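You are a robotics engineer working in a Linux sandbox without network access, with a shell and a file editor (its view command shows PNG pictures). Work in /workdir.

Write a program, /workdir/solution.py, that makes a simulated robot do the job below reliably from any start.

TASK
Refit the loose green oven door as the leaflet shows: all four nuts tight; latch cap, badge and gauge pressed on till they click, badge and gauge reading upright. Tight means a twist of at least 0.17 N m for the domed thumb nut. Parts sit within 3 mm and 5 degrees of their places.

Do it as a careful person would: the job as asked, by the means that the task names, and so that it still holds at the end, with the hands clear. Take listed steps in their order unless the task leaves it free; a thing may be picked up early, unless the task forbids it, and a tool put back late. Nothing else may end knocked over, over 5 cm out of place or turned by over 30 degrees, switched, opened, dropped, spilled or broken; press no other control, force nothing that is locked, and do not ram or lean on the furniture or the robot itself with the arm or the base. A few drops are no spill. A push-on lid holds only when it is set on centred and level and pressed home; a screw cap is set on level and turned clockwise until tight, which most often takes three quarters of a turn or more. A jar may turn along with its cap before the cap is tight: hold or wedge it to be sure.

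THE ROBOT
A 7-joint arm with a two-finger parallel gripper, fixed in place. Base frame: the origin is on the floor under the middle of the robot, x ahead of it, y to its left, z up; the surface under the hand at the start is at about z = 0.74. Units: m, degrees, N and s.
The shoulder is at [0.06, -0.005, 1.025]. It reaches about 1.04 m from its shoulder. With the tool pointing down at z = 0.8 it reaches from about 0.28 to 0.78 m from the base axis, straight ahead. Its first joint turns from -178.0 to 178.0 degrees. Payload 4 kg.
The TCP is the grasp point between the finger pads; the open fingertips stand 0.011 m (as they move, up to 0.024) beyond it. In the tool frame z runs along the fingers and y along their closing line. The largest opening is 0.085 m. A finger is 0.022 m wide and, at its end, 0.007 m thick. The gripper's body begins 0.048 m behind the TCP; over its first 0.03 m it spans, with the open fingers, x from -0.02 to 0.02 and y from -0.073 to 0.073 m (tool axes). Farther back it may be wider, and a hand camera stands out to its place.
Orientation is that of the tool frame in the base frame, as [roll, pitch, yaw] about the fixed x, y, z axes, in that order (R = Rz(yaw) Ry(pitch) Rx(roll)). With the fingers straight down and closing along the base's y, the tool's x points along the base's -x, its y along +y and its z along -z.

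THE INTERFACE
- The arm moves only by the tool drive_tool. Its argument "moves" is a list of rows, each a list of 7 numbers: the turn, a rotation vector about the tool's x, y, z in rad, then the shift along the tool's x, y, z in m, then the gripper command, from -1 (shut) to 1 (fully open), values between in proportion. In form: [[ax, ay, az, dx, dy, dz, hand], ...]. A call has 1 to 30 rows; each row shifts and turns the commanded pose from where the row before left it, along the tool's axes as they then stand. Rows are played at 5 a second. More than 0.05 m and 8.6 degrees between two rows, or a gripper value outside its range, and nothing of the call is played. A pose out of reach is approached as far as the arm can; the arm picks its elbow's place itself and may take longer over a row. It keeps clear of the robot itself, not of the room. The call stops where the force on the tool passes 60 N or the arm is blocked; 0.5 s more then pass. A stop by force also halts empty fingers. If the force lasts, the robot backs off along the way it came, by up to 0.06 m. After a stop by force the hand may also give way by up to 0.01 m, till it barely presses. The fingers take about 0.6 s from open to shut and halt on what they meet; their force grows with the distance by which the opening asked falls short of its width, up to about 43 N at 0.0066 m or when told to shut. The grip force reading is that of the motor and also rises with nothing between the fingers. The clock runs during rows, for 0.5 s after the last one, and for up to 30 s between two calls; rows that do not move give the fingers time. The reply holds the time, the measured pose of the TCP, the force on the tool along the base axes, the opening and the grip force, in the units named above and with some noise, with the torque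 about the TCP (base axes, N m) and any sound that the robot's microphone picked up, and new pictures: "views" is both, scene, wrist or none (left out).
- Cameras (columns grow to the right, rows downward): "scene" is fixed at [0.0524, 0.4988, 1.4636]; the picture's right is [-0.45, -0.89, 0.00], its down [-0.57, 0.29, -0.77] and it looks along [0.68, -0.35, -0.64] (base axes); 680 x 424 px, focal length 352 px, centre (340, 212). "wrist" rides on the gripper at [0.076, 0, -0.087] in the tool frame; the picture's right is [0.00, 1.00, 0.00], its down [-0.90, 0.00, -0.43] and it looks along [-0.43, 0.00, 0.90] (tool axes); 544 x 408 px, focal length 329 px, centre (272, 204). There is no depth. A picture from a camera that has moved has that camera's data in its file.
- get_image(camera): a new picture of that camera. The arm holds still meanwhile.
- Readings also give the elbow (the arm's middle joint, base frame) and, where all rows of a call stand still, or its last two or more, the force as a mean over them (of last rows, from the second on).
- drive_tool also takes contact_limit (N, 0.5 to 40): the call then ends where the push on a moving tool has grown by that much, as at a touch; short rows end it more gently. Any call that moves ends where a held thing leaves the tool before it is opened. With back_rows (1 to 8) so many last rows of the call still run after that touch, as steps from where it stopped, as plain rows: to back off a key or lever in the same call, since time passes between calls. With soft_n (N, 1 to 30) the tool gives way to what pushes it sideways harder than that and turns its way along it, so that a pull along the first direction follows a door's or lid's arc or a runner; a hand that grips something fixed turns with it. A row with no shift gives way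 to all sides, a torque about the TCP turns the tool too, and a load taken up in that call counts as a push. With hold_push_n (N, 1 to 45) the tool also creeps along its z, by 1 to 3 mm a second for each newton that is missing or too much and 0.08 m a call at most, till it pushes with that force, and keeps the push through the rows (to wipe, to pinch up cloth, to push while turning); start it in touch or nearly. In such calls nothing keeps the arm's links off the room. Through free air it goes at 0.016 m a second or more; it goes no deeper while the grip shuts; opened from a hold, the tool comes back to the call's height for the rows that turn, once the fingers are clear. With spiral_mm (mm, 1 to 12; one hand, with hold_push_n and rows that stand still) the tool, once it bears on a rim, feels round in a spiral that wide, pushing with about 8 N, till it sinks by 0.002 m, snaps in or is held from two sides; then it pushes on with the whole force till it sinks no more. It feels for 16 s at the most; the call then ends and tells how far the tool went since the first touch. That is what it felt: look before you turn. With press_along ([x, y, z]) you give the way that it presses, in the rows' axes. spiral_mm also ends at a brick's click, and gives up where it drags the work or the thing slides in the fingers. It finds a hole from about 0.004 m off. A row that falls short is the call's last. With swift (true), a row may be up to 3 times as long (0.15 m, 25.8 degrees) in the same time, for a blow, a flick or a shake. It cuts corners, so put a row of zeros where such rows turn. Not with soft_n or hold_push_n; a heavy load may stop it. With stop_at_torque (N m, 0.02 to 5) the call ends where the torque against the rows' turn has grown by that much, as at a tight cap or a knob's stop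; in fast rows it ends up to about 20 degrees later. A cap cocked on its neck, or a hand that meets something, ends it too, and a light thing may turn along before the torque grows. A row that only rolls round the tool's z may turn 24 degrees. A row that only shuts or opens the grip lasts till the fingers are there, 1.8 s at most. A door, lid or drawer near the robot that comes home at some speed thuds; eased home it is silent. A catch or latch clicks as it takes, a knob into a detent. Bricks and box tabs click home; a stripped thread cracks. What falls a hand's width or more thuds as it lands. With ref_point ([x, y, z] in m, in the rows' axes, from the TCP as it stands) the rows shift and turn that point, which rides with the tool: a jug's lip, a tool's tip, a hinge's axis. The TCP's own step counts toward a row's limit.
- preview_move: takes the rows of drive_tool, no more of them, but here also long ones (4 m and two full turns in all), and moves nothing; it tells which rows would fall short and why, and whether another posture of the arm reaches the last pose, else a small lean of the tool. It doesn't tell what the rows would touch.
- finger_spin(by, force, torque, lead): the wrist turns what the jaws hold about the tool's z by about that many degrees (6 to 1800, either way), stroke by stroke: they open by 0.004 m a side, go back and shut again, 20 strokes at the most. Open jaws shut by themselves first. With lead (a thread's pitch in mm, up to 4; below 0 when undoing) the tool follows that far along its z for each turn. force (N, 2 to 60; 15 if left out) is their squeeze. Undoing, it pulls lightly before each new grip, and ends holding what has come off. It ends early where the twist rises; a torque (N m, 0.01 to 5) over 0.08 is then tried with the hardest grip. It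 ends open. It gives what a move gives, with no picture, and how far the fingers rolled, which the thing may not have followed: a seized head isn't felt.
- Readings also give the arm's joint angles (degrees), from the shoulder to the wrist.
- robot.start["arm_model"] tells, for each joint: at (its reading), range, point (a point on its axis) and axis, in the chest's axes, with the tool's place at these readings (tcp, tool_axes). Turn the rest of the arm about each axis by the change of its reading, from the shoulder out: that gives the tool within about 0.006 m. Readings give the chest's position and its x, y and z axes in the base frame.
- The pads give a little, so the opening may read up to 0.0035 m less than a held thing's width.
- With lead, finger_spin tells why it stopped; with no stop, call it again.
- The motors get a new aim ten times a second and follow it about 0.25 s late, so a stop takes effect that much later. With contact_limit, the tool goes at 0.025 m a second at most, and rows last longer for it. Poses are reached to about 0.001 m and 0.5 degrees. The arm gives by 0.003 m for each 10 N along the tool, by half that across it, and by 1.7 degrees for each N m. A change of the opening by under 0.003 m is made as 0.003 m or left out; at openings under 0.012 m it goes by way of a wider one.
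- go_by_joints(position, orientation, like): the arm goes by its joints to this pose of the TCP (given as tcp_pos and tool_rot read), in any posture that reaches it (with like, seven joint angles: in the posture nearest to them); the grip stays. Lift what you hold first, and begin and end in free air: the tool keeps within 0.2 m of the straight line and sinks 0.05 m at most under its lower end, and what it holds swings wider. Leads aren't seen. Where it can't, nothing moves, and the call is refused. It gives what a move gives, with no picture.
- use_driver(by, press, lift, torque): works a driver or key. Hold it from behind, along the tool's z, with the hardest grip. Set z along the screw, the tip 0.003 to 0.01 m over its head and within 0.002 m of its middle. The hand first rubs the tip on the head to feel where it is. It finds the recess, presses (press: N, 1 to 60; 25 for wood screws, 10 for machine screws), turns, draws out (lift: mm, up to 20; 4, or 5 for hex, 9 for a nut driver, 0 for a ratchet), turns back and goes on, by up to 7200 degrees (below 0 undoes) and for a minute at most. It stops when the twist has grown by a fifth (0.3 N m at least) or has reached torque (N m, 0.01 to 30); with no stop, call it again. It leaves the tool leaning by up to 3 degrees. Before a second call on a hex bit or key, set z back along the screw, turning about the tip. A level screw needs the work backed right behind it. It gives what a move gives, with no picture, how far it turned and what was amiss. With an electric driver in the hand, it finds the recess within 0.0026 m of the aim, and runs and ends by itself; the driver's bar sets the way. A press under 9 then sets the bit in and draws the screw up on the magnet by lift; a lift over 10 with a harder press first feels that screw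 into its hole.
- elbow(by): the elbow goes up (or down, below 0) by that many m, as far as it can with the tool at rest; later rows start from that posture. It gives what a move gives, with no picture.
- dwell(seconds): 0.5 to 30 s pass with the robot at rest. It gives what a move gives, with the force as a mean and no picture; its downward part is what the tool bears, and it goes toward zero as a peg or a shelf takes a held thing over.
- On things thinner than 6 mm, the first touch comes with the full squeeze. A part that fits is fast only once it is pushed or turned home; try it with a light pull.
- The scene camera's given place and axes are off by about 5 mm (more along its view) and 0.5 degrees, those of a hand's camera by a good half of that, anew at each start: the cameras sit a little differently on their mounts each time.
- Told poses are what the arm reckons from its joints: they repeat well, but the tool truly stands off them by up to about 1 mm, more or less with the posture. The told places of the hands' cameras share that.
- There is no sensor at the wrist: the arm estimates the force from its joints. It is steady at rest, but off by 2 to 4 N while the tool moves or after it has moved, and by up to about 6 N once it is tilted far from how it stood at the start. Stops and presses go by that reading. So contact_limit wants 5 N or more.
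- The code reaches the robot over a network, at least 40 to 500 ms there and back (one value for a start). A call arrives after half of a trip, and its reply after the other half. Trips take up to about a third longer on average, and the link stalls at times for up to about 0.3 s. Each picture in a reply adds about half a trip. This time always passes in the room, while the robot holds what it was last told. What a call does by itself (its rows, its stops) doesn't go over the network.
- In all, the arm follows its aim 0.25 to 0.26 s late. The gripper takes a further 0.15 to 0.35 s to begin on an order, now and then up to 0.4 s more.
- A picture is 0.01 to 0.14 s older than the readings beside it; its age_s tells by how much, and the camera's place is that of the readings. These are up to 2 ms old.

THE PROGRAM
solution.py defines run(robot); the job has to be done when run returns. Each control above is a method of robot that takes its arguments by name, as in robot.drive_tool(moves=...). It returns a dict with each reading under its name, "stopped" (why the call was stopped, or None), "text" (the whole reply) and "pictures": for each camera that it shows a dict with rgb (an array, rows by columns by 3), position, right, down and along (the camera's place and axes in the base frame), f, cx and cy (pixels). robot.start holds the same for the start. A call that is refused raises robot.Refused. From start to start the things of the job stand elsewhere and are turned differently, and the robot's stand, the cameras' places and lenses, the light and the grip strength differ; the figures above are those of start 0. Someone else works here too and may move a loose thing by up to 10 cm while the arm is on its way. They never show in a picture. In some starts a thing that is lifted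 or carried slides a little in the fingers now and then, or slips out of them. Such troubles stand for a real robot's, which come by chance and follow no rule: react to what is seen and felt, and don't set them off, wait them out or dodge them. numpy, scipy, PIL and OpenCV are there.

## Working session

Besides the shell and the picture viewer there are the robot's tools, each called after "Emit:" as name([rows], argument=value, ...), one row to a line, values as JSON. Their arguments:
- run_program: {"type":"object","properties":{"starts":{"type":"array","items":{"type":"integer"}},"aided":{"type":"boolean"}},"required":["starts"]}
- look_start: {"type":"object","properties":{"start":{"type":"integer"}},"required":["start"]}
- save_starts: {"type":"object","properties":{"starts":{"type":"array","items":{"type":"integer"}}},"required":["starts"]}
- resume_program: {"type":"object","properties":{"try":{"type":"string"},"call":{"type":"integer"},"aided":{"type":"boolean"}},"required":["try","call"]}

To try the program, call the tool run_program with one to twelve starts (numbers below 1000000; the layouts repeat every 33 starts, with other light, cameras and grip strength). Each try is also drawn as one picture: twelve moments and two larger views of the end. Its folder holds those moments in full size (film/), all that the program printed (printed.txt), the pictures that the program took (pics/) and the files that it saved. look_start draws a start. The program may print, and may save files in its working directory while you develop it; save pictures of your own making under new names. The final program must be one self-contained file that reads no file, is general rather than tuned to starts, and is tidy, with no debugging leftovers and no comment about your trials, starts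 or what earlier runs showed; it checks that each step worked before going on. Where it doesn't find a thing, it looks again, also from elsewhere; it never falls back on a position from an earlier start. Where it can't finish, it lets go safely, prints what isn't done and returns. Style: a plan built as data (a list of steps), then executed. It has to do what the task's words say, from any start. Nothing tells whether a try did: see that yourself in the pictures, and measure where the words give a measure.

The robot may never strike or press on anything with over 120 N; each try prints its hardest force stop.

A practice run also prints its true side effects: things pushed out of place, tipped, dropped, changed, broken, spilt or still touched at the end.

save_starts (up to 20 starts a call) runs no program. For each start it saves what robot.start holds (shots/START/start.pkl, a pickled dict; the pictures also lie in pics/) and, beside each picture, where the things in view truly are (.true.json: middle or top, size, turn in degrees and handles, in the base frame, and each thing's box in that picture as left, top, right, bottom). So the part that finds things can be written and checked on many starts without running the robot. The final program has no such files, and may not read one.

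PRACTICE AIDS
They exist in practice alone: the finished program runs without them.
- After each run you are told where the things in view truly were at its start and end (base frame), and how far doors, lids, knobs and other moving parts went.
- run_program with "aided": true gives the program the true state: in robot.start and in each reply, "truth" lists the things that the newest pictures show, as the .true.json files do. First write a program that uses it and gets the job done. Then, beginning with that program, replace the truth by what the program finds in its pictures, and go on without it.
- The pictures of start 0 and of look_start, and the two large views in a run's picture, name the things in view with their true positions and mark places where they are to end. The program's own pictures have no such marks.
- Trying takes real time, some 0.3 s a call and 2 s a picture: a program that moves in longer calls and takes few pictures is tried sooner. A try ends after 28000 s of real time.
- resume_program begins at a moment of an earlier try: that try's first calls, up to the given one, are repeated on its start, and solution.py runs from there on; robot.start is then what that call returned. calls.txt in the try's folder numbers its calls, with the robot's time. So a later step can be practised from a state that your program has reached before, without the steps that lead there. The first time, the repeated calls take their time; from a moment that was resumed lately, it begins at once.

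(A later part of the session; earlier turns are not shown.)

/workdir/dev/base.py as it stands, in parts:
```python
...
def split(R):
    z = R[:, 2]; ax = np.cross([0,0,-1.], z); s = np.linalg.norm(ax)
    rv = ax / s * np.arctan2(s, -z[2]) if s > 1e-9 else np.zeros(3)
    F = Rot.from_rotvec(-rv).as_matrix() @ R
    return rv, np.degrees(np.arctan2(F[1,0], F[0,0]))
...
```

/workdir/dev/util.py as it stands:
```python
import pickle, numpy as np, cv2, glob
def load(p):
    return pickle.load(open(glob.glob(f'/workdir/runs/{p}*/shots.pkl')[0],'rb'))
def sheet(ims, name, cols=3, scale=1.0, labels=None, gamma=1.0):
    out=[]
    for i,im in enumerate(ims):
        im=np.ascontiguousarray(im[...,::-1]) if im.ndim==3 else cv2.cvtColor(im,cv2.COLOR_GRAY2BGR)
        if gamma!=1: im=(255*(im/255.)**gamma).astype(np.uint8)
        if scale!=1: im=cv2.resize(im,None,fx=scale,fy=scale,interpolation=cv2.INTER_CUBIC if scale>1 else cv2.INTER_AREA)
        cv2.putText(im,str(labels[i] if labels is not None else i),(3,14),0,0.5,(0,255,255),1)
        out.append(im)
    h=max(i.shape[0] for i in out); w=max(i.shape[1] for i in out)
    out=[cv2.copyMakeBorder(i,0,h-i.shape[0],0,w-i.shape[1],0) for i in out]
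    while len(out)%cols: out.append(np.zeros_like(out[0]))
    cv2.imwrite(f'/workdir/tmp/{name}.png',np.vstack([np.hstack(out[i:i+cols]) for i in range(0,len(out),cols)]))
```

Emit:
run_program(starts=[7,15,34,9,10,17,18,22,25,38], aided=true)

```text
start 7: the program ran to its end; ended at 33 s after 12 calls; force stops 0; side effects: none; picture: runs/011_start7/film.png
truly, at the start (base frame, m): hinge strap middle [0.484, -0.267, 0.751], turned 3.0 degrees; hinge strap middle [0.448, -0.4, 0.751], turned 5.0 degrees; handle pillar middle [0.345, 0.266, 0.753], turned -15.0 degrees; handle pillar middle [0.285, 0.252, 0.753], turned 146.0 degrees; handle bar middle [0.398, 0.311, 0.745], turned -99.0 degrees; latch bush middle [0.276, 0.201, 0.744], turned 100.0 degrees; latch bar middle [0.498, 0.233, 0.757], turned 38.0 degrees; domed thumb nut middle [0.302, -0.272, 0.749], turned -153.0 degrees; domed thumb nut middle [0.343, -0.379, 0.749], turned -70.0 degrees; domed thumb nut middle [0.305, -0.323, 0.749], turned 150.0 degrees; domed thumb nut middle [0.593, -0.382, 0.749], turned 73.0 degrees; latch cap middle [0.254, -0.047, 0.747], turned 161.0 degrees; name badge middle [0.698, 0.305, 0.745], turned -20.0 degrees; heat gauge middle [0.245, 0.114, 0.749], turned -159.0 degrees; model hotplate lid middle [0.33, -0.46, 0.746], turned -88.0 degrees; model hotplate lid middle [0.4, -0.46, 0.746], turned -87.0 degrees
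truly, at the end (base frame, m): hinge strap middle [0.484, -0.267, 0.751], turned 3.0 degrees; hinge strap middle [0.448, -0.4, 0.751], turned 5.0 degrees; handle pillar middle [0.345, 0.266, 0.753], turned -15.0 degrees; handle pillar middle [0.285, 0.252, 0.753], turned 146.0 degrees; handle bar middle [0.398, 0.311, 0.745], turned -99.0 degrees; latch bush middle [0.276, 0.201, 0.744], turned 100.0 degrees; latch bar middle [0.498, 0.233, 0.757], turned 38.0 degrees; domed thumb nut middle [0.302, -0.272, 0.749], turned -153.0 degrees; domed thumb nut middle [0.343, -0.379, 0.749], turned -70.0 degrees; domed thumb nut middle [0.305, -0.323, 0.749], turned 150.0 degrees; domed thumb nut middle [0.593, -0.382, 0.749], turned 73.0 degrees; latch cap middle [0.254, -0.047, 0.747], turned 161.0 degrees; name badge middle [0.698, 0.305, 0.745], turned -20.0 degrees; heat gauge middle [0.245, 0.114, 0.749], turned -159.0 degrees; model wallpaper wall middle [0.566, -0.565, 0.843], turned -90.0 degrees; model tile panel middle [0.521, -0.565, 0.81], turned -90.0 degrees
unwind True 7.6 [ 0.48 -0.02  1.04] [-8, 9, -6, 98, 1, 62, -1]
10 32.9 68.2 [ 0.58 -0.31  0.99] -17 [-26, 32, 5, 76, 3, 55, -17] [-0.2  0.1  0.1]

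start 15: the program ran to its end; ended at 35 s after 12 calls; force stops 0; side effects: none; picture: runs/011_start15/film.png
truly, at the start (base frame, m): hinge strap middle [0.395, -0.315, 0.751], turned 3.0 degrees; hinge strap middle [0.487, -0.404, 0.751], turned 7.0 degrees; handle pillar middle [0.243, -0.088, 0.753], turned 84.0 degrees; handle pillar middle [0.487, 0.319, 0.753], turned -31.0 degrees; handle bar middle [0.501, 0.17, 0.745], turned -1.0 degrees; latch bush middle [0.256, 0.103, 0.744], turned 92.0 degrees; latch bar middle [0.561, 0.236, 0.757], turned 15.0 degrees; domed thumb nut middle [0.525, -0.335, 0.749], turned -42.0 degrees; domed thumb nut middle [0.24, -0.316, 0.749], turned -104.0 degrees; domed thumb nut middle [0.359, -0.422, 0.749], turned 97.0 degrees; domed thumb nut middle [0.39, -0.464, 0.749], turned -176.0 degrees; latch cap middle [0.239, -0.041, 0.747], turned 124.0 degrees; name badge middle [0.278, 0.178, 0.745], turned -160.0 degrees; heat gauge middle [0.338, 0.321, 0.749], turned 168.0 degrees; loose oven door middle [0.425, -0.08, 0.78], turned -90.0 degrees; leaflet middle [0.694, -0.053, 0.873], turned -89.0 degrees
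truly, at the end (base frame, m): hinge strap middle [0.395, -0.315, 0.751], turned 3.0 degrees; hinge strap middle [0.487, -0.404, 0.751], turned 7.0 degrees; handle pillar middle [0.243, -0.088, 0.753], turned 84.0 degrees; handle pillar middle [0.487, 0.319, 0.753], turned -31.0 degrees; handle bar middle [0.501, 0.17, 0.745], turned -1.0 degrees; latch bush middle [0.256, 0.103, 0.744], turned 92.0 degrees; latch bar middle [0.561, 0.236, 0.757], turned 15.0 degrees; domed thumb nut middle [0.525, -0.335, 0.749], turned -42.0 degrees; domed thumb nut middle [0.24, -0.316, 0.749], turned -104.0 degrees; domed thumb nut middle [0.359, -0.422, 0.749], turned 97.0 degrees; domed thumb nut middle [0.39, -0.464, 0.749], turned -176.0 degrees; latch cap middle [0.239, -0.041, 0.747], turned 124.0 degrees; name badge middle [0.278, 0.178, 0.745], turned -160.0 degrees; heat gauge middle [0.338, 0.321, 0.749], turned 168.0 degrees; model wallpaper wall middle [0.566, -0.615, 0.843], turned -90.0 degrees; model tile panel middle [0.521, -0.615, 0.81], turned -90.0 degrees
unwind True 7.9 [ 0.46 -0.12  1.04] [-20, 9, -4, 98, 1, 62, -1]
10 35.0 70.5 [ 0.58 -0.4   0.99] -9 [-27, 39, 18, 65, -12, 60, -1] [ 0.4  0.7 -0.1]

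start 34: the program ran to its end; ended at 31 s after 12 calls; force stops 0; side effects: none; picture: runs/011_start34/film.png
truly, at the start (base frame, m): hinge strap middle [0.408, -0.333, 0.751], turned 126.0 degrees; hinge strap middle [0.605, -0.298, 0.751], turned 17.0 degrees; handle pillar middle [0.344, 0.278, 0.753], turned -140.0 degrees; handle pillar middle [0.293, 0.268, 0.753], turned 150.0 degrees; handle bar middle [0.549, 0.226, 0.745], turned -171.0 degrees; latch bush middle [0.292, 0.223, 0.744], turned -121.0 degrees; latch bar middle [0.526, 0.283, 0.757], turned 0.0 degrees; domed thumb nut middle [0.3, -0.123, 0.749], turned -50.0 degrees; domed thumb nut middle [0.319, -0.392, 0.749], turned -14.0 degrees; domed thumb nut middle [0.491, -0.268, 0.749], turned -9.0 degrees; domed thumb nut middle [0.632, -0.406, 0.749], turned 69.0 degrees; latch cap middle [0.415, 0.293, 0.747], turned -110.0 degrees; name badge middle [0.708, 0.289, 0.745], turned 109.0 degrees; heat gauge middle [0.291, 0.006, 0.749], turned -60.0 degrees; loose oven door middle [0.475, -0.03, 0.78], turned -90.0 degrees; model hotplate lid middle [0.38, -0.46, 0.746], turned -88.0 degrees
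truly, at the end (base frame, m): hinge strap middle [0.408, -0.333, 0.751], turned 126.0 degrees; hinge strap middle [0.605, -0.298, 0.751], turned 17.0 degrees; handle pillar middle [0.344, 0.278, 0.753], turned -140.0 degrees; handle pillar middle [0.293, 0.268, 0.753], turned 150.0 degrees; handle bar middle [0.549, 0.226, 0.745], turned -171.0 degrees; latch bush middle [0.292, 0.223, 0.744], turned -121.0 degrees; latch bar middle [0.526, 0.283, 0.757], turned 0.0 degrees; domed thumb nut middle [0.3, -0.123, 0.749], turned -50.0 degrees; domed thumb nut middle [0.319, -0.392, 0.749], turned -14.0 degrees; domed thumb nut middle [0.491, -0.268, 0.749], turned -9.0 degrees; domed thumb nut middle [0.632, -0.406, 0.749], turned 69.0 degrees; latch cap middle [0.415, 0.293, 0.747], turned -110.0 degrees; name badge middle [0.708, 0.289, 0.745], turned 109.0 degrees; heat gauge middle [0.291, 0.006, 0.749], turned -60.0 degrees; model wallpaper wall middle [0.616, -0.565, 0.843], turned -90.0 degrees; model tile panel middle [0.571, -0.565, 0.81], turned -90.0 degrees
unwind True 8.0 [ 0.48 -0.02  1.04] [-6, 9, -3, 98, 1, 62, 0]
10 30.5 63.9 [ 0.64 -0.32  0.99] -19 [-21, 39, 11, 63, -2, 61, -15] [ 0.1 -0.3  0.4]

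start 9: the program ran to its end; ended at 28 s after 12 calls; force stops 0; side effects: none; picture: runs/011_start9/film.png
truly, at the start (base frame, m): hinge strap middle [0.679, 0.226, 0.751], turned 52.0 degrees; hinge strap middle [0.754, 0.15, 0.751], turned 115.0 degrees; handle pillar middle [0.235, 0.5, 0.753], turned -12.0 degrees; handle pillar middle [0.327, 0.823, 0.753], turned -94.0 degrees; handle bar middle [0.423, 0.625, 0.745], turned 45.0 degrees; latch bush middle [0.259, 0.7, 0.744], turned -30.0 degrees; latch bar middle [0.231, 0.591, 0.757], turned 21.0 degrees; domed thumb nut middle [0.603, 0.106, 0.749], turned 131.0 degrees; domed thumb nut middle [0.444, 0.123, 0.749], turned 161.0 degrees; domed thumb nut middle [0.713, 0.09, 0.749], turned 165.0 degrees; domed thumb nut middle [0.536, 0.067, 0.749], turned -6.0 degrees; latch cap middle [0.23, 0.319, 0.747], turned 16.0 degrees; name badge middle [0.107, 0.501, 0.745], turned 46.0 degrees; heat gauge middle [0.046, 0.541, 0.749], turned 96.0 degrees
truly, at the end (base frame, m): hinge strap middle [0.679, 0.226, 0.751], turned 52.0 degrees; hinge strap middle [0.754, 0.15, 0.751], turned 115.0 degrees; handle pillar middle [0.235, 0.5, 0.753], turned -12.0 degrees; handle pillar middle [0.327, 0.823, 0.753], turned -94.0 degrees; handle bar middle [0.423, 0.625, 0.745], turned 45.0 degrees; latch bush middle [0.259, 0.7, 0.744], turned -30.0 degrees; latch bar middle [0.231, 0.591, 0.757], turned 21.0 degrees; domed thumb nut middle [0.603, 0.106, 0.749], turned 131.0 degrees; domed thumb nut middle [0.444, 0.123, 0.749], turned 161.0 degrees; domed thumb nut middle [0.713, 0.09, 0.749], turned 165.0 degrees; domed thumb nut middle [0.536, 0.067, 0.749], turned -6.0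 degrees; latch cap middle [0.23, 0.319, 0.747], turned 16.0 degrees; name badge middle [0.107, 0.501, 0.745], turned 46.0 degrees; heat gauge middle [0.046, 0.541, 0.749], turned 96.0 degrees; model wallpaper wall middle [0.941, 0.071, 0.843], turned -45.0 degrees; model tile panel middle [0.909, 0.039, 0.81], turned -45.0 degrees
unwind True 5.0 [0.37 0.28 1.04] [38, 9, -4, 98, 1, 62, -1]
10 28.4 59.0 [0.78 0.26 0.99] -23 [27, 57, 19, 28, -11, 77, -18] [ 0.1  0.  -0.9]

start 10: the program ran to its end; ended at 38 s after 12 calls; force stops 0; side effects: none; picture: runs/011_start10/film.png
truly, at the start (base frame, m): hinge strap middle [0.472, -0.39, 0.751], turned 150.0 degrees; hinge strap middle [0.681, -0.399, 0.751], turned 65.0 degrees; handle pillar middle [0.375, 0.162, 0.753], turned -85.0 degrees; handle pillar middle [0.424, 0.206, 0.753], turned -140.0 degrees; handle bar middle [0.652, 0.284, 0.745], turned 79.0 degrees; latch bush middle [0.263, 0.141, 0.744], turned 1.0 degrees; latch bar middle [0.552, 0.258, 0.757], turned 25.0 degrees; domed thumb nut middle [0.256, -0.322, 0.749], turned -180.0 degrees; domed thumb nut middle [0.456, -0.304, 0.749], turned -95.0 degrees; domed thumb nut middle [0.23, -0.13, 0.749], turned 3.0 degrees; domed thumb nut middle [0.324, -0.411, 0.749], turned 7.0 degrees; latch cap middle [0.328, 0.264, 0.747], turned 155.0 degrees; name badge middle [0.55, 0.179, 0.745], turned 177.0 degrees; heat gauge middle [0.558, 0.335, 0.749], turned -87.0 degrees; loose oven door middle [0.425, -0.08, 0.78], turned -90.0 degrees; leaflet middle [0.695, -0.091, 0.873], turned -91.0 degrees
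truly, at the end (base frame, m): hinge strap middle [0.472, -0.39, 0.751], turned 150.0 degrees; hinge strap middle [0.681, -0.399, 0.751], turned 65.0 degrees; handle pillar middle [0.375, 0.162, 0.753], turned -85.0 degrees; handle pillar middle [0.424, 0.206, 0.753], turned -140.0 degrees; handle bar middle [0.652, 0.284, 0.745], turned 79.0 degrees; latch bush middle [0.263, 0.141, 0.744], turned 1.0 degrees; latch bar middle [0.552, 0.258, 0.757], turned 25.0 degrees; domed thumb nut middle [0.256, -0.322, 0.749], turned -180.0 degrees; domed thumb nut middle [0.456, -0.304, 0.749], turned -95.0 degrees; domed thumb nut middle [0.23, -0.13, 0.749], turned 3.0 degrees; domed thumb nut middle [0.324, -0.411, 0.749], turned 7.0 degrees; latch cap middle [0.328, 0.264, 0.747], turned 155.0 degrees; name badge middle [0.55, 0.179, 0.745], turned 177.0 degrees; heat gauge middle [0.558, 0.335, 0.749], turned -87.0 degrees; model wallpaper wall middle [0.566, -0.615, 0.843], turned -90.0 degrees; model tile panel middle [0.521, -0.615, 0.81], turned -90.0 degrees
unwind True 9.1 [ 0.47 -0.1   1.04] [-19, 9, -6, 98, 1, 62, -1]
10 37.9 74.4 [ 0.59 -0.39  0.99] -11 [-30, 38, 9, 65, -3, 60, -8] [ 0.9 -0.1  0. ]

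start 17: the program ran to its end; ended at 31 s after 12 calls; force stops 0; side effects: none; picture: runs/011_start17/film.png
truly, at the start (base frame, m): hinge strap middle [0.615, -0.2, 0.751], turned -1.0 degrees; hinge strap middle [0.593, -0.272, 0.751], turned 165.0 degrees; handle pillar middle [0.406, 0.369, 0.753], turned -36.0 degrees; handle pillar middle [0.354, 0.389, 0.753], turned 143.0 degrees; handle bar middle [0.56, 0.333, 0.745], turned -6.0 degrees; latch bush middle [0.425, 0.417, 0.744], turned 69.0 degrees; latch bar middle [0.756, 0.403, 0.757], turned -55.0 degrees; domed thumb nut middle [0.455, -0.278, 0.749], turned -99.0 degrees; domed thumb nut middle [0.358, -0.109, 0.749], turned 3.0 degrees; domed thumb nut middle [0.361, 0.067, 0.749], turned -97.0 degrees; domed thumb nut middle [0.358, -0.047, 0.749], turned 171.0 degrees; latch cap middle [0.34, 0.486, 0.747], turned 58.0 degrees; name badge middle [0.52, 0.43, 0.745], turned -116.0 degrees; heat gauge middle [0.437, 0.316, 0.749], turned 85.0 degrees; model hotplate lid middle [0.5, -0.36, 0.746], turned -87.0 degrees; model hotplate lid middle [0.43, -0.36, 0.746], turned -88.0 degrees
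truly, at the end (base frame, m): hinge strap middle [0.615, -0.2, 0.751], turned -1.0 degrees; hinge strap middle [0.593, -0.272, 0.751], turned 165.0 degrees; handle pillar middle [0.406, 0.369, 0.753], turned -36.0 degrees; handle pillar middle [0.354, 0.389, 0.753], turned 143.0 degrees; handle bar middle [0.56, 0.333, 0.745], turned -6.0 degrees; latch bush middle [0.425, 0.417, 0.744], turned 69.0 degrees; latch bar middle [0.756, 0.403, 0.757], turned -55.0 degrees; domed thumb nut middle [0.455, -0.278, 0.749], turned -99.0 degrees; domed thumb nut middle [0.358, -0.109, 0.749], turned 3.0 degrees; domed thumb nut middle [0.361, 0.067, 0.749], turned -97.0 degrees; domed thumb nut middle [0.358, -0.047, 0.749], turned 171.0 degrees; latch cap middle [0.34, 0.486, 0.747], turned 58.0 degrees; name badge middle [0.52, 0.43, 0.745], turned -116.0 degrees; heat gauge middle [0.437, 0.316, 0.749], turned 85.0 degrees; model wallpaper wall middle [0.666, -0.465, 0.843], turned -90.0 degrees; model tile panel middle [0.621, -0.465, 0.81], turned -90.0 degrees
unwind True 7.8 [0.47 0.07 1.04] [5, 9, -6, 98, 1, 62, -1]
10 31.4 64.6 [ 0.67 -0.22  0.99] -30 [-8, 38, 16, 65, -2, 62, -26] [0.2 0.7 0. ]

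start 18: the program ran to its end; ended at 32 s after 12 calls; force stops 0; side effects: none; picture: runs/011_start18/film.png
truly, at the start (base frame, m): hinge strap middle [0.675, 0.224, 0.751], turned 38.0 degrees; hinge strap middle [0.848, 0.306, 0.751], turned 156.0 degrees; handle pillar middle [0.23, 0.448, 0.753], turned -96.0 degrees; handle pillar middle [0.172, 0.388, 0.753], turned -56.0 degrees; handle bar middle [0.312, 0.538, 0.745], turned -136.0 degrees; latch bush middle [0.177, 0.52, 0.744], turned 133.0 degrees; latch bar middle [0.361, 0.685, 0.757], turned 31.0 degrees; domed thumb nut middle [0.631, 0.099, 0.749], turned 120.0 degrees; domed thumb nut middle [0.774, 0.176, 0.749], turned -127.0 degrees; domed thumb nut middle [0.529, 0.017, 0.749], turned 154.0 degrees; domed thumb nut middle [0.664, 0.022, 0.749], turned 140.0 degrees; latch cap middle [0.109, 0.478, 0.747], turned -164.0 degrees; name badge middle [0.236, 0.658, 0.745], turned 123.0 degrees; heat gauge middle [0.142, 0.629, 0.749], turned -119.0 degrees
truly, at the end (base frame, m): hinge strap middle [0.675, 0.224, 0.751], turned 38.0 degrees; hinge strap middle [0.848, 0.306, 0.751], turned 156.0 degrees; handle pillar middle [0.23, 0.448, 0.753], turned -96.0 degrees; handle pillar middle [0.172, 0.388, 0.753], turned -56.0 degrees; handle bar middle [0.312, 0.538, 0.745], turned -136.0 degrees; latch bar middle [0.361, 0.685, 0.757], turned 31.0 degrees; domed thumb nut middle [0.631, 0.099, 0.749], turned 120.0 degrees; domed thumb nut middle [0.774, 0.176, 0.749], turned -127.0 degrees; domed thumb nut middle [0.529, 0.017, 0.749], turned 154.0 degrees; domed thumb nut middle [0.664, 0.022, 0.749], turned 140.0 degrees; name badge middle [0.236, 0.658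, 0.745], turned 123.0 degrees; heat gauge middle [0.142, 0.629, 0.749], turned -119.0 degrees; model wallpaper wall middle [0.941, 0.071, 0.843], turned -45.0 degrees; model tile panel middle [0.909, 0.039, 0.81], turned -45.0 degrees; model hotplate lid middle [0.75, 0.028, 0.746], turned -42.0 degrees; slotted panel stand middle [0.924, 0.054, 0.752], turned -45.0 degrees
unwind True 5.6 [0.39 0.26 1.04] [34, 9, -5, 98, 1, 62, -1]
10 32.1 63.8 [0.79 0.23 0.99] -20 [23, 56, 16, 31, -9, 75, -16] [ 0.2 -0.1 -0.4]

start 22: the program ran to its end; ended at 31 s after 12 calls; force stops 0; side effects: none; picture: runs/011_start22/film.png
truly, at the start (base frame, m): hinge strap middle [0.604, -0.235, 0.751], turned 0.0 degrees; hinge strap middle [0.586, -0.295, 0.751], turned 177.0 degrees; handle pillar middle [0.259, 0.148, 0.753], turned 157.0 degrees; handle pillar middle [0.314, 0.38, 0.753], turned -148.0 degrees; handle bar middle [0.473, 0.275, 0.745], turned -2.0 degrees; latch bush middle [0.438, 0.451, 0.744], turned -106.0 degrees; latch bar middle [0.541, 0.365, 0.757], turned -128.0 degrees; domed thumb nut middle [0.258, -0.03, 0.749], turned -15.0 degrees; domed thumb nut middle [0.393, -0.256, 0.749], turned -156.0 degrees; domed thumb nut middle [0.496, -0.245, 0.749], turned 175.0 degrees; domed thumb nut middle [0.321, -0.35, 0.749], turned -136.0 degrees; latch cap middle [0.673, 0.402, 0.747], turned 147.0 degrees; name badge middle [0.307, 0.285, 0.745], turned -131.0 degrees; heat gauge middle [0.438, 0.375, 0.749], turned 169.0 degrees; loose oven door middle [0.425, 0.02, 0.78], turned -90.0 degrees
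truly, at the end (base frame, m): hinge strap middle [0.604, -0.235, 0.751], turned 0.0 degrees; hinge strap middle [0.586, -0.295, 0.751], turned 177.0 degrees; handle pillar middle [0.259, 0.148, 0.753], turned 157.0 degrees; handle pillar middle [0.314, 0.38, 0.753], turned -148.0 degrees; handle bar middle [0.473, 0.275, 0.745], turned -2.0 degrees; latch bar middle [0.541, 0.365, 0.757], turned -128.0 degrees; domed thumb nut middle [0.258, -0.03, 0.749], turned -15.0 degrees; domed thumb nut middle [0.393, -0.256, 0.749], turned -156.0 degrees; domed thumb nut middle [0.496, -0.245, 0.749], turned 175.0 degrees; domed thumb nut middle [0.321, -0.35, 0.749], turned -136.0 degrees; latch cap middle [0.673, 0.402, 0.747], turned 147.0 degrees; name badge middle [0.307, 0.285, 0.745], turned -131.0 degrees; heat gauge middle [0.438, 0.375, 0.749], turned 169.0 degrees; model wallpaper wall middle [0.566, -0.515, 0.843], turned -90.0 degrees; model tile panel middle [0.521, -0.515, 0.81], turned -90.0 degrees; model hotplate lid middle [0.4, -0.41, 0.746], turned -87.0 degrees
unwind True 7.7 [0.48 0.02 1.04] [-1, 9, -4, 98, 1, 62, -1]
10 31.2 65.1 [ 0.58 -0.28  0.99] -20 [-23, 30, 3, 80, 6, 54, -22] [1.  0.2 0.2]

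start 25: the program ran to its end; ended at 30 s after 12 calls; force stops 0; side effects: none; picture: runs/011_start25/film.png
truly, at the start (base frame, m): hinge strap middle [0.654, 0.254, 0.751], turned 38.0 degrees; hinge strap middle [0.75, 0.247, 0.751], turned 35.0 degrees; handle pillar middle [0.166, 0.41, 0.753], turned 99.0 degrees; handle pillar middle [0.273, 0.295, 0.753], turned 62.0 degrees; handle bar middle [0.402, 0.693, 0.745], turned -141.0 degrees; latch bush middle [0.092, 0.462, 0.744], turned 71.0 degrees; latch bar middle [0.241, 0.625, 0.757], turned 58.0 degrees; domed thumb nut middle [0.37, 0.198, 0.749], turned -6.0 degrees; domed thumb nut middle [0.634, 0.093, 0.749], turned -3.0 degrees; domed thumb nut middle [0.617, 0.038, 0.749], turned -122.0 degrees; domed thumb nut middle [0.529, 0.082, 0.749], turned 163.0 degrees; latch cap middle [0.03, 0.553, 0.747], turned -112.0 degrees; name badge middle [0.326, 0.81, 0.745], turned -57.0 degrees; heat gauge middle [0.149, 0.619, 0.749], turned -47.0 degrees; loose oven door middle [0.428, 0.385, 0.78], turned -45.0 degrees
truly, at the end (base frame, m): hinge strap middle [0.654, 0.254, 0.751], turned 38.0 degrees; hinge strap middle [0.75, 0.247, 0.751], turned 35.0 degrees; handle pillar middle [0.166, 0.41, 0.753], turned 99.0 degrees; handle pillar middle [0.273, 0.295, 0.753], turned 62.0 degrees; handle bar middle [0.402, 0.693, 0.745], turned -141.0 degrees; latch bush middle [0.092, 0.462, 0.744], turned 71.0 degrees; latch bar middle [0.241, 0.625, 0.757], turned 58.0 degrees; domed thumb nut middle [0.37, 0.198, 0.749], turned -6.0 degrees; domed thumb nut middle [0.634, 0.093, 0.749], turned -3.0 degrees; domed thumb nut middle [0.617, 0.038, 0.749], turned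 -122.0 degrees; domed thumb nut middle [0.529, 0.082, 0.749], turned 163.0 degrees; latch cap middle [0.03, 0.553, 0.747], turned -112.0 degrees; name badge middle [0.326, 0.81, 0.745], turned -57.0 degrees; heat gauge middle [0.149, 0.619, 0.749], turned -47.0 degrees; model wallpaper wall middle [0.906, 0.106, 0.843], turned -45.0 degrees; model tile panel middle [0.874, 0.075, 0.81], turned -45.0 degrees
unwind True 6.4 [0.35 0.3  1.04] [41, 10, -6, 98, 1, 63, -1]
10 30.1 63.5 [0.76 0.29 0.99] -26 [31, 54, 19, 34, -10, 74, -21] [ 0.3 -0.3 -0.8]

start 38: the program ran to its end; ended at 33 s after 12 calls; force stops 0; side effects: none; picture: runs/011_start38/film.png
truly, at the start (base frame, m): hinge strap middle [0.71, 0.226, 0.751], turned 53.0 degrees; hinge strap middle [0.531, 0.126, 0.751], turned 49.0 degrees; handle pillar middle [0.213, 0.721, 0.753], turned -151.0 degrees; handle pillar middle [0.16, 0.719, 0.753], turned -128.0 degrees; handle bar middle [0.235, 0.552, 0.745], turned 55.0 degrees; latch bush middle [0.143, 0.429, 0.744], turned -102.0 degrees; latch bar middle [0.236, 0.643, 0.757], turned 52.0 degrees; domed thumb nut middle [0.647, 0.131, 0.749], turned 28.0 degrees; domed thumb nut middle [0.837, 0.248, 0.749], turned -165.0 degrees; domed thumb nut middle [0.587, 0.069, 0.749], turned 43.0 degrees; domed thumb nut middle [0.326, 0.222, 0.749], turned 64.0 degrees; latch cap middle [0.122, 0.568, 0.747], turned 165.0 degrees; name badge middle [0.284, 0.784, 0.745], turned 138.0 degrees; heat gauge middle [0.065, 0.467, 0.749], turned 47.0 degrees; loose oven door middle [0.428, 0.385, 0.78], turned -45.0 degrees; leaflet middle [0.564, 0.62, 0.873], turned -45.0 degrees
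truly, at the end (base frame, m): hinge strap middle [0.71, 0.226, 0.751], turned 53.0 degrees; hinge strap middle [0.531, 0.126, 0.751], turned 49.0 degrees; handle pillar middle [0.213, 0.721, 0.753], turned -151.0 degrees; handle pillar middle [0.16, 0.719, 0.753], turned -128.0 degrees; handle bar middle [0.235, 0.552, 0.745], turned 55.0 degrees; latch bush middle [0.143, 0.429, 0.744], turned -102.0 degrees; latch bar middle [0.236, 0.643, 0.757], turned 52.0 degrees; domed thumb nut middle [0.647, 0.131, 0.749], turned 28.0 degrees; domed thumb nut middle [0.837, 0.248, 0.749], turned -165.0 degrees; domed thumb nut middle [0.587, 0.069, 0.749], turned 43.0 degrees; domed thumb nut middle [0.326, 0.222, 0.749], turned 64.0 degrees; latch cap middle [0.122, 0.568, 0.747], turned 165.0 degrees; name badge middle [0.284, 0.784, 0.745], turned 138.0 degrees; heat gauge middle [0.065, 0.467, 0.749], turned 47.0 degrees; model wallpaper wall middle [0.906, 0.106, 0.843], turned -45.0 degrees; model tile panel middle [0.874, 0.075, 0.81], turned -45.0 degrees
unwind True 7.4 [0.35 0.3  1.04] [41, 10, -6, 98, 1, 63, -1]
10 32.6 65.6 [0.76 0.29 0.99] -26 [31, 54, 19, 34, -9, 74, -21] [ 0.2  0.4 -0.5]
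```

```bash
cd /workdir/dev; cat > data.py <<'EOF'
import pickle, glob, numpy as np
def surveys():
    return sorted([d for d in glob.glob('/workdir/runs/01[01]_start*') if len(pickle.load(open(d+'/shots.pkl','rb')))>5], key=lambda d:int(d.split('start')[1]))
def things(S):
    th={}
    for r in S:
        for t in r.get('truth',[]): th[(t['name'],tuple(t['centre']))]=t
    return list(th.values())
EOF
python3 -c "
from util import *
from data import *
S=pickle.load(open('/workdir/runs/010_start0/shots.pkl','rb'))
sheet([r['pictures']['wrist']['rgb'] for r in S[1:]],'a',4,scale=0.8)
"
```

```text
(no output)
```

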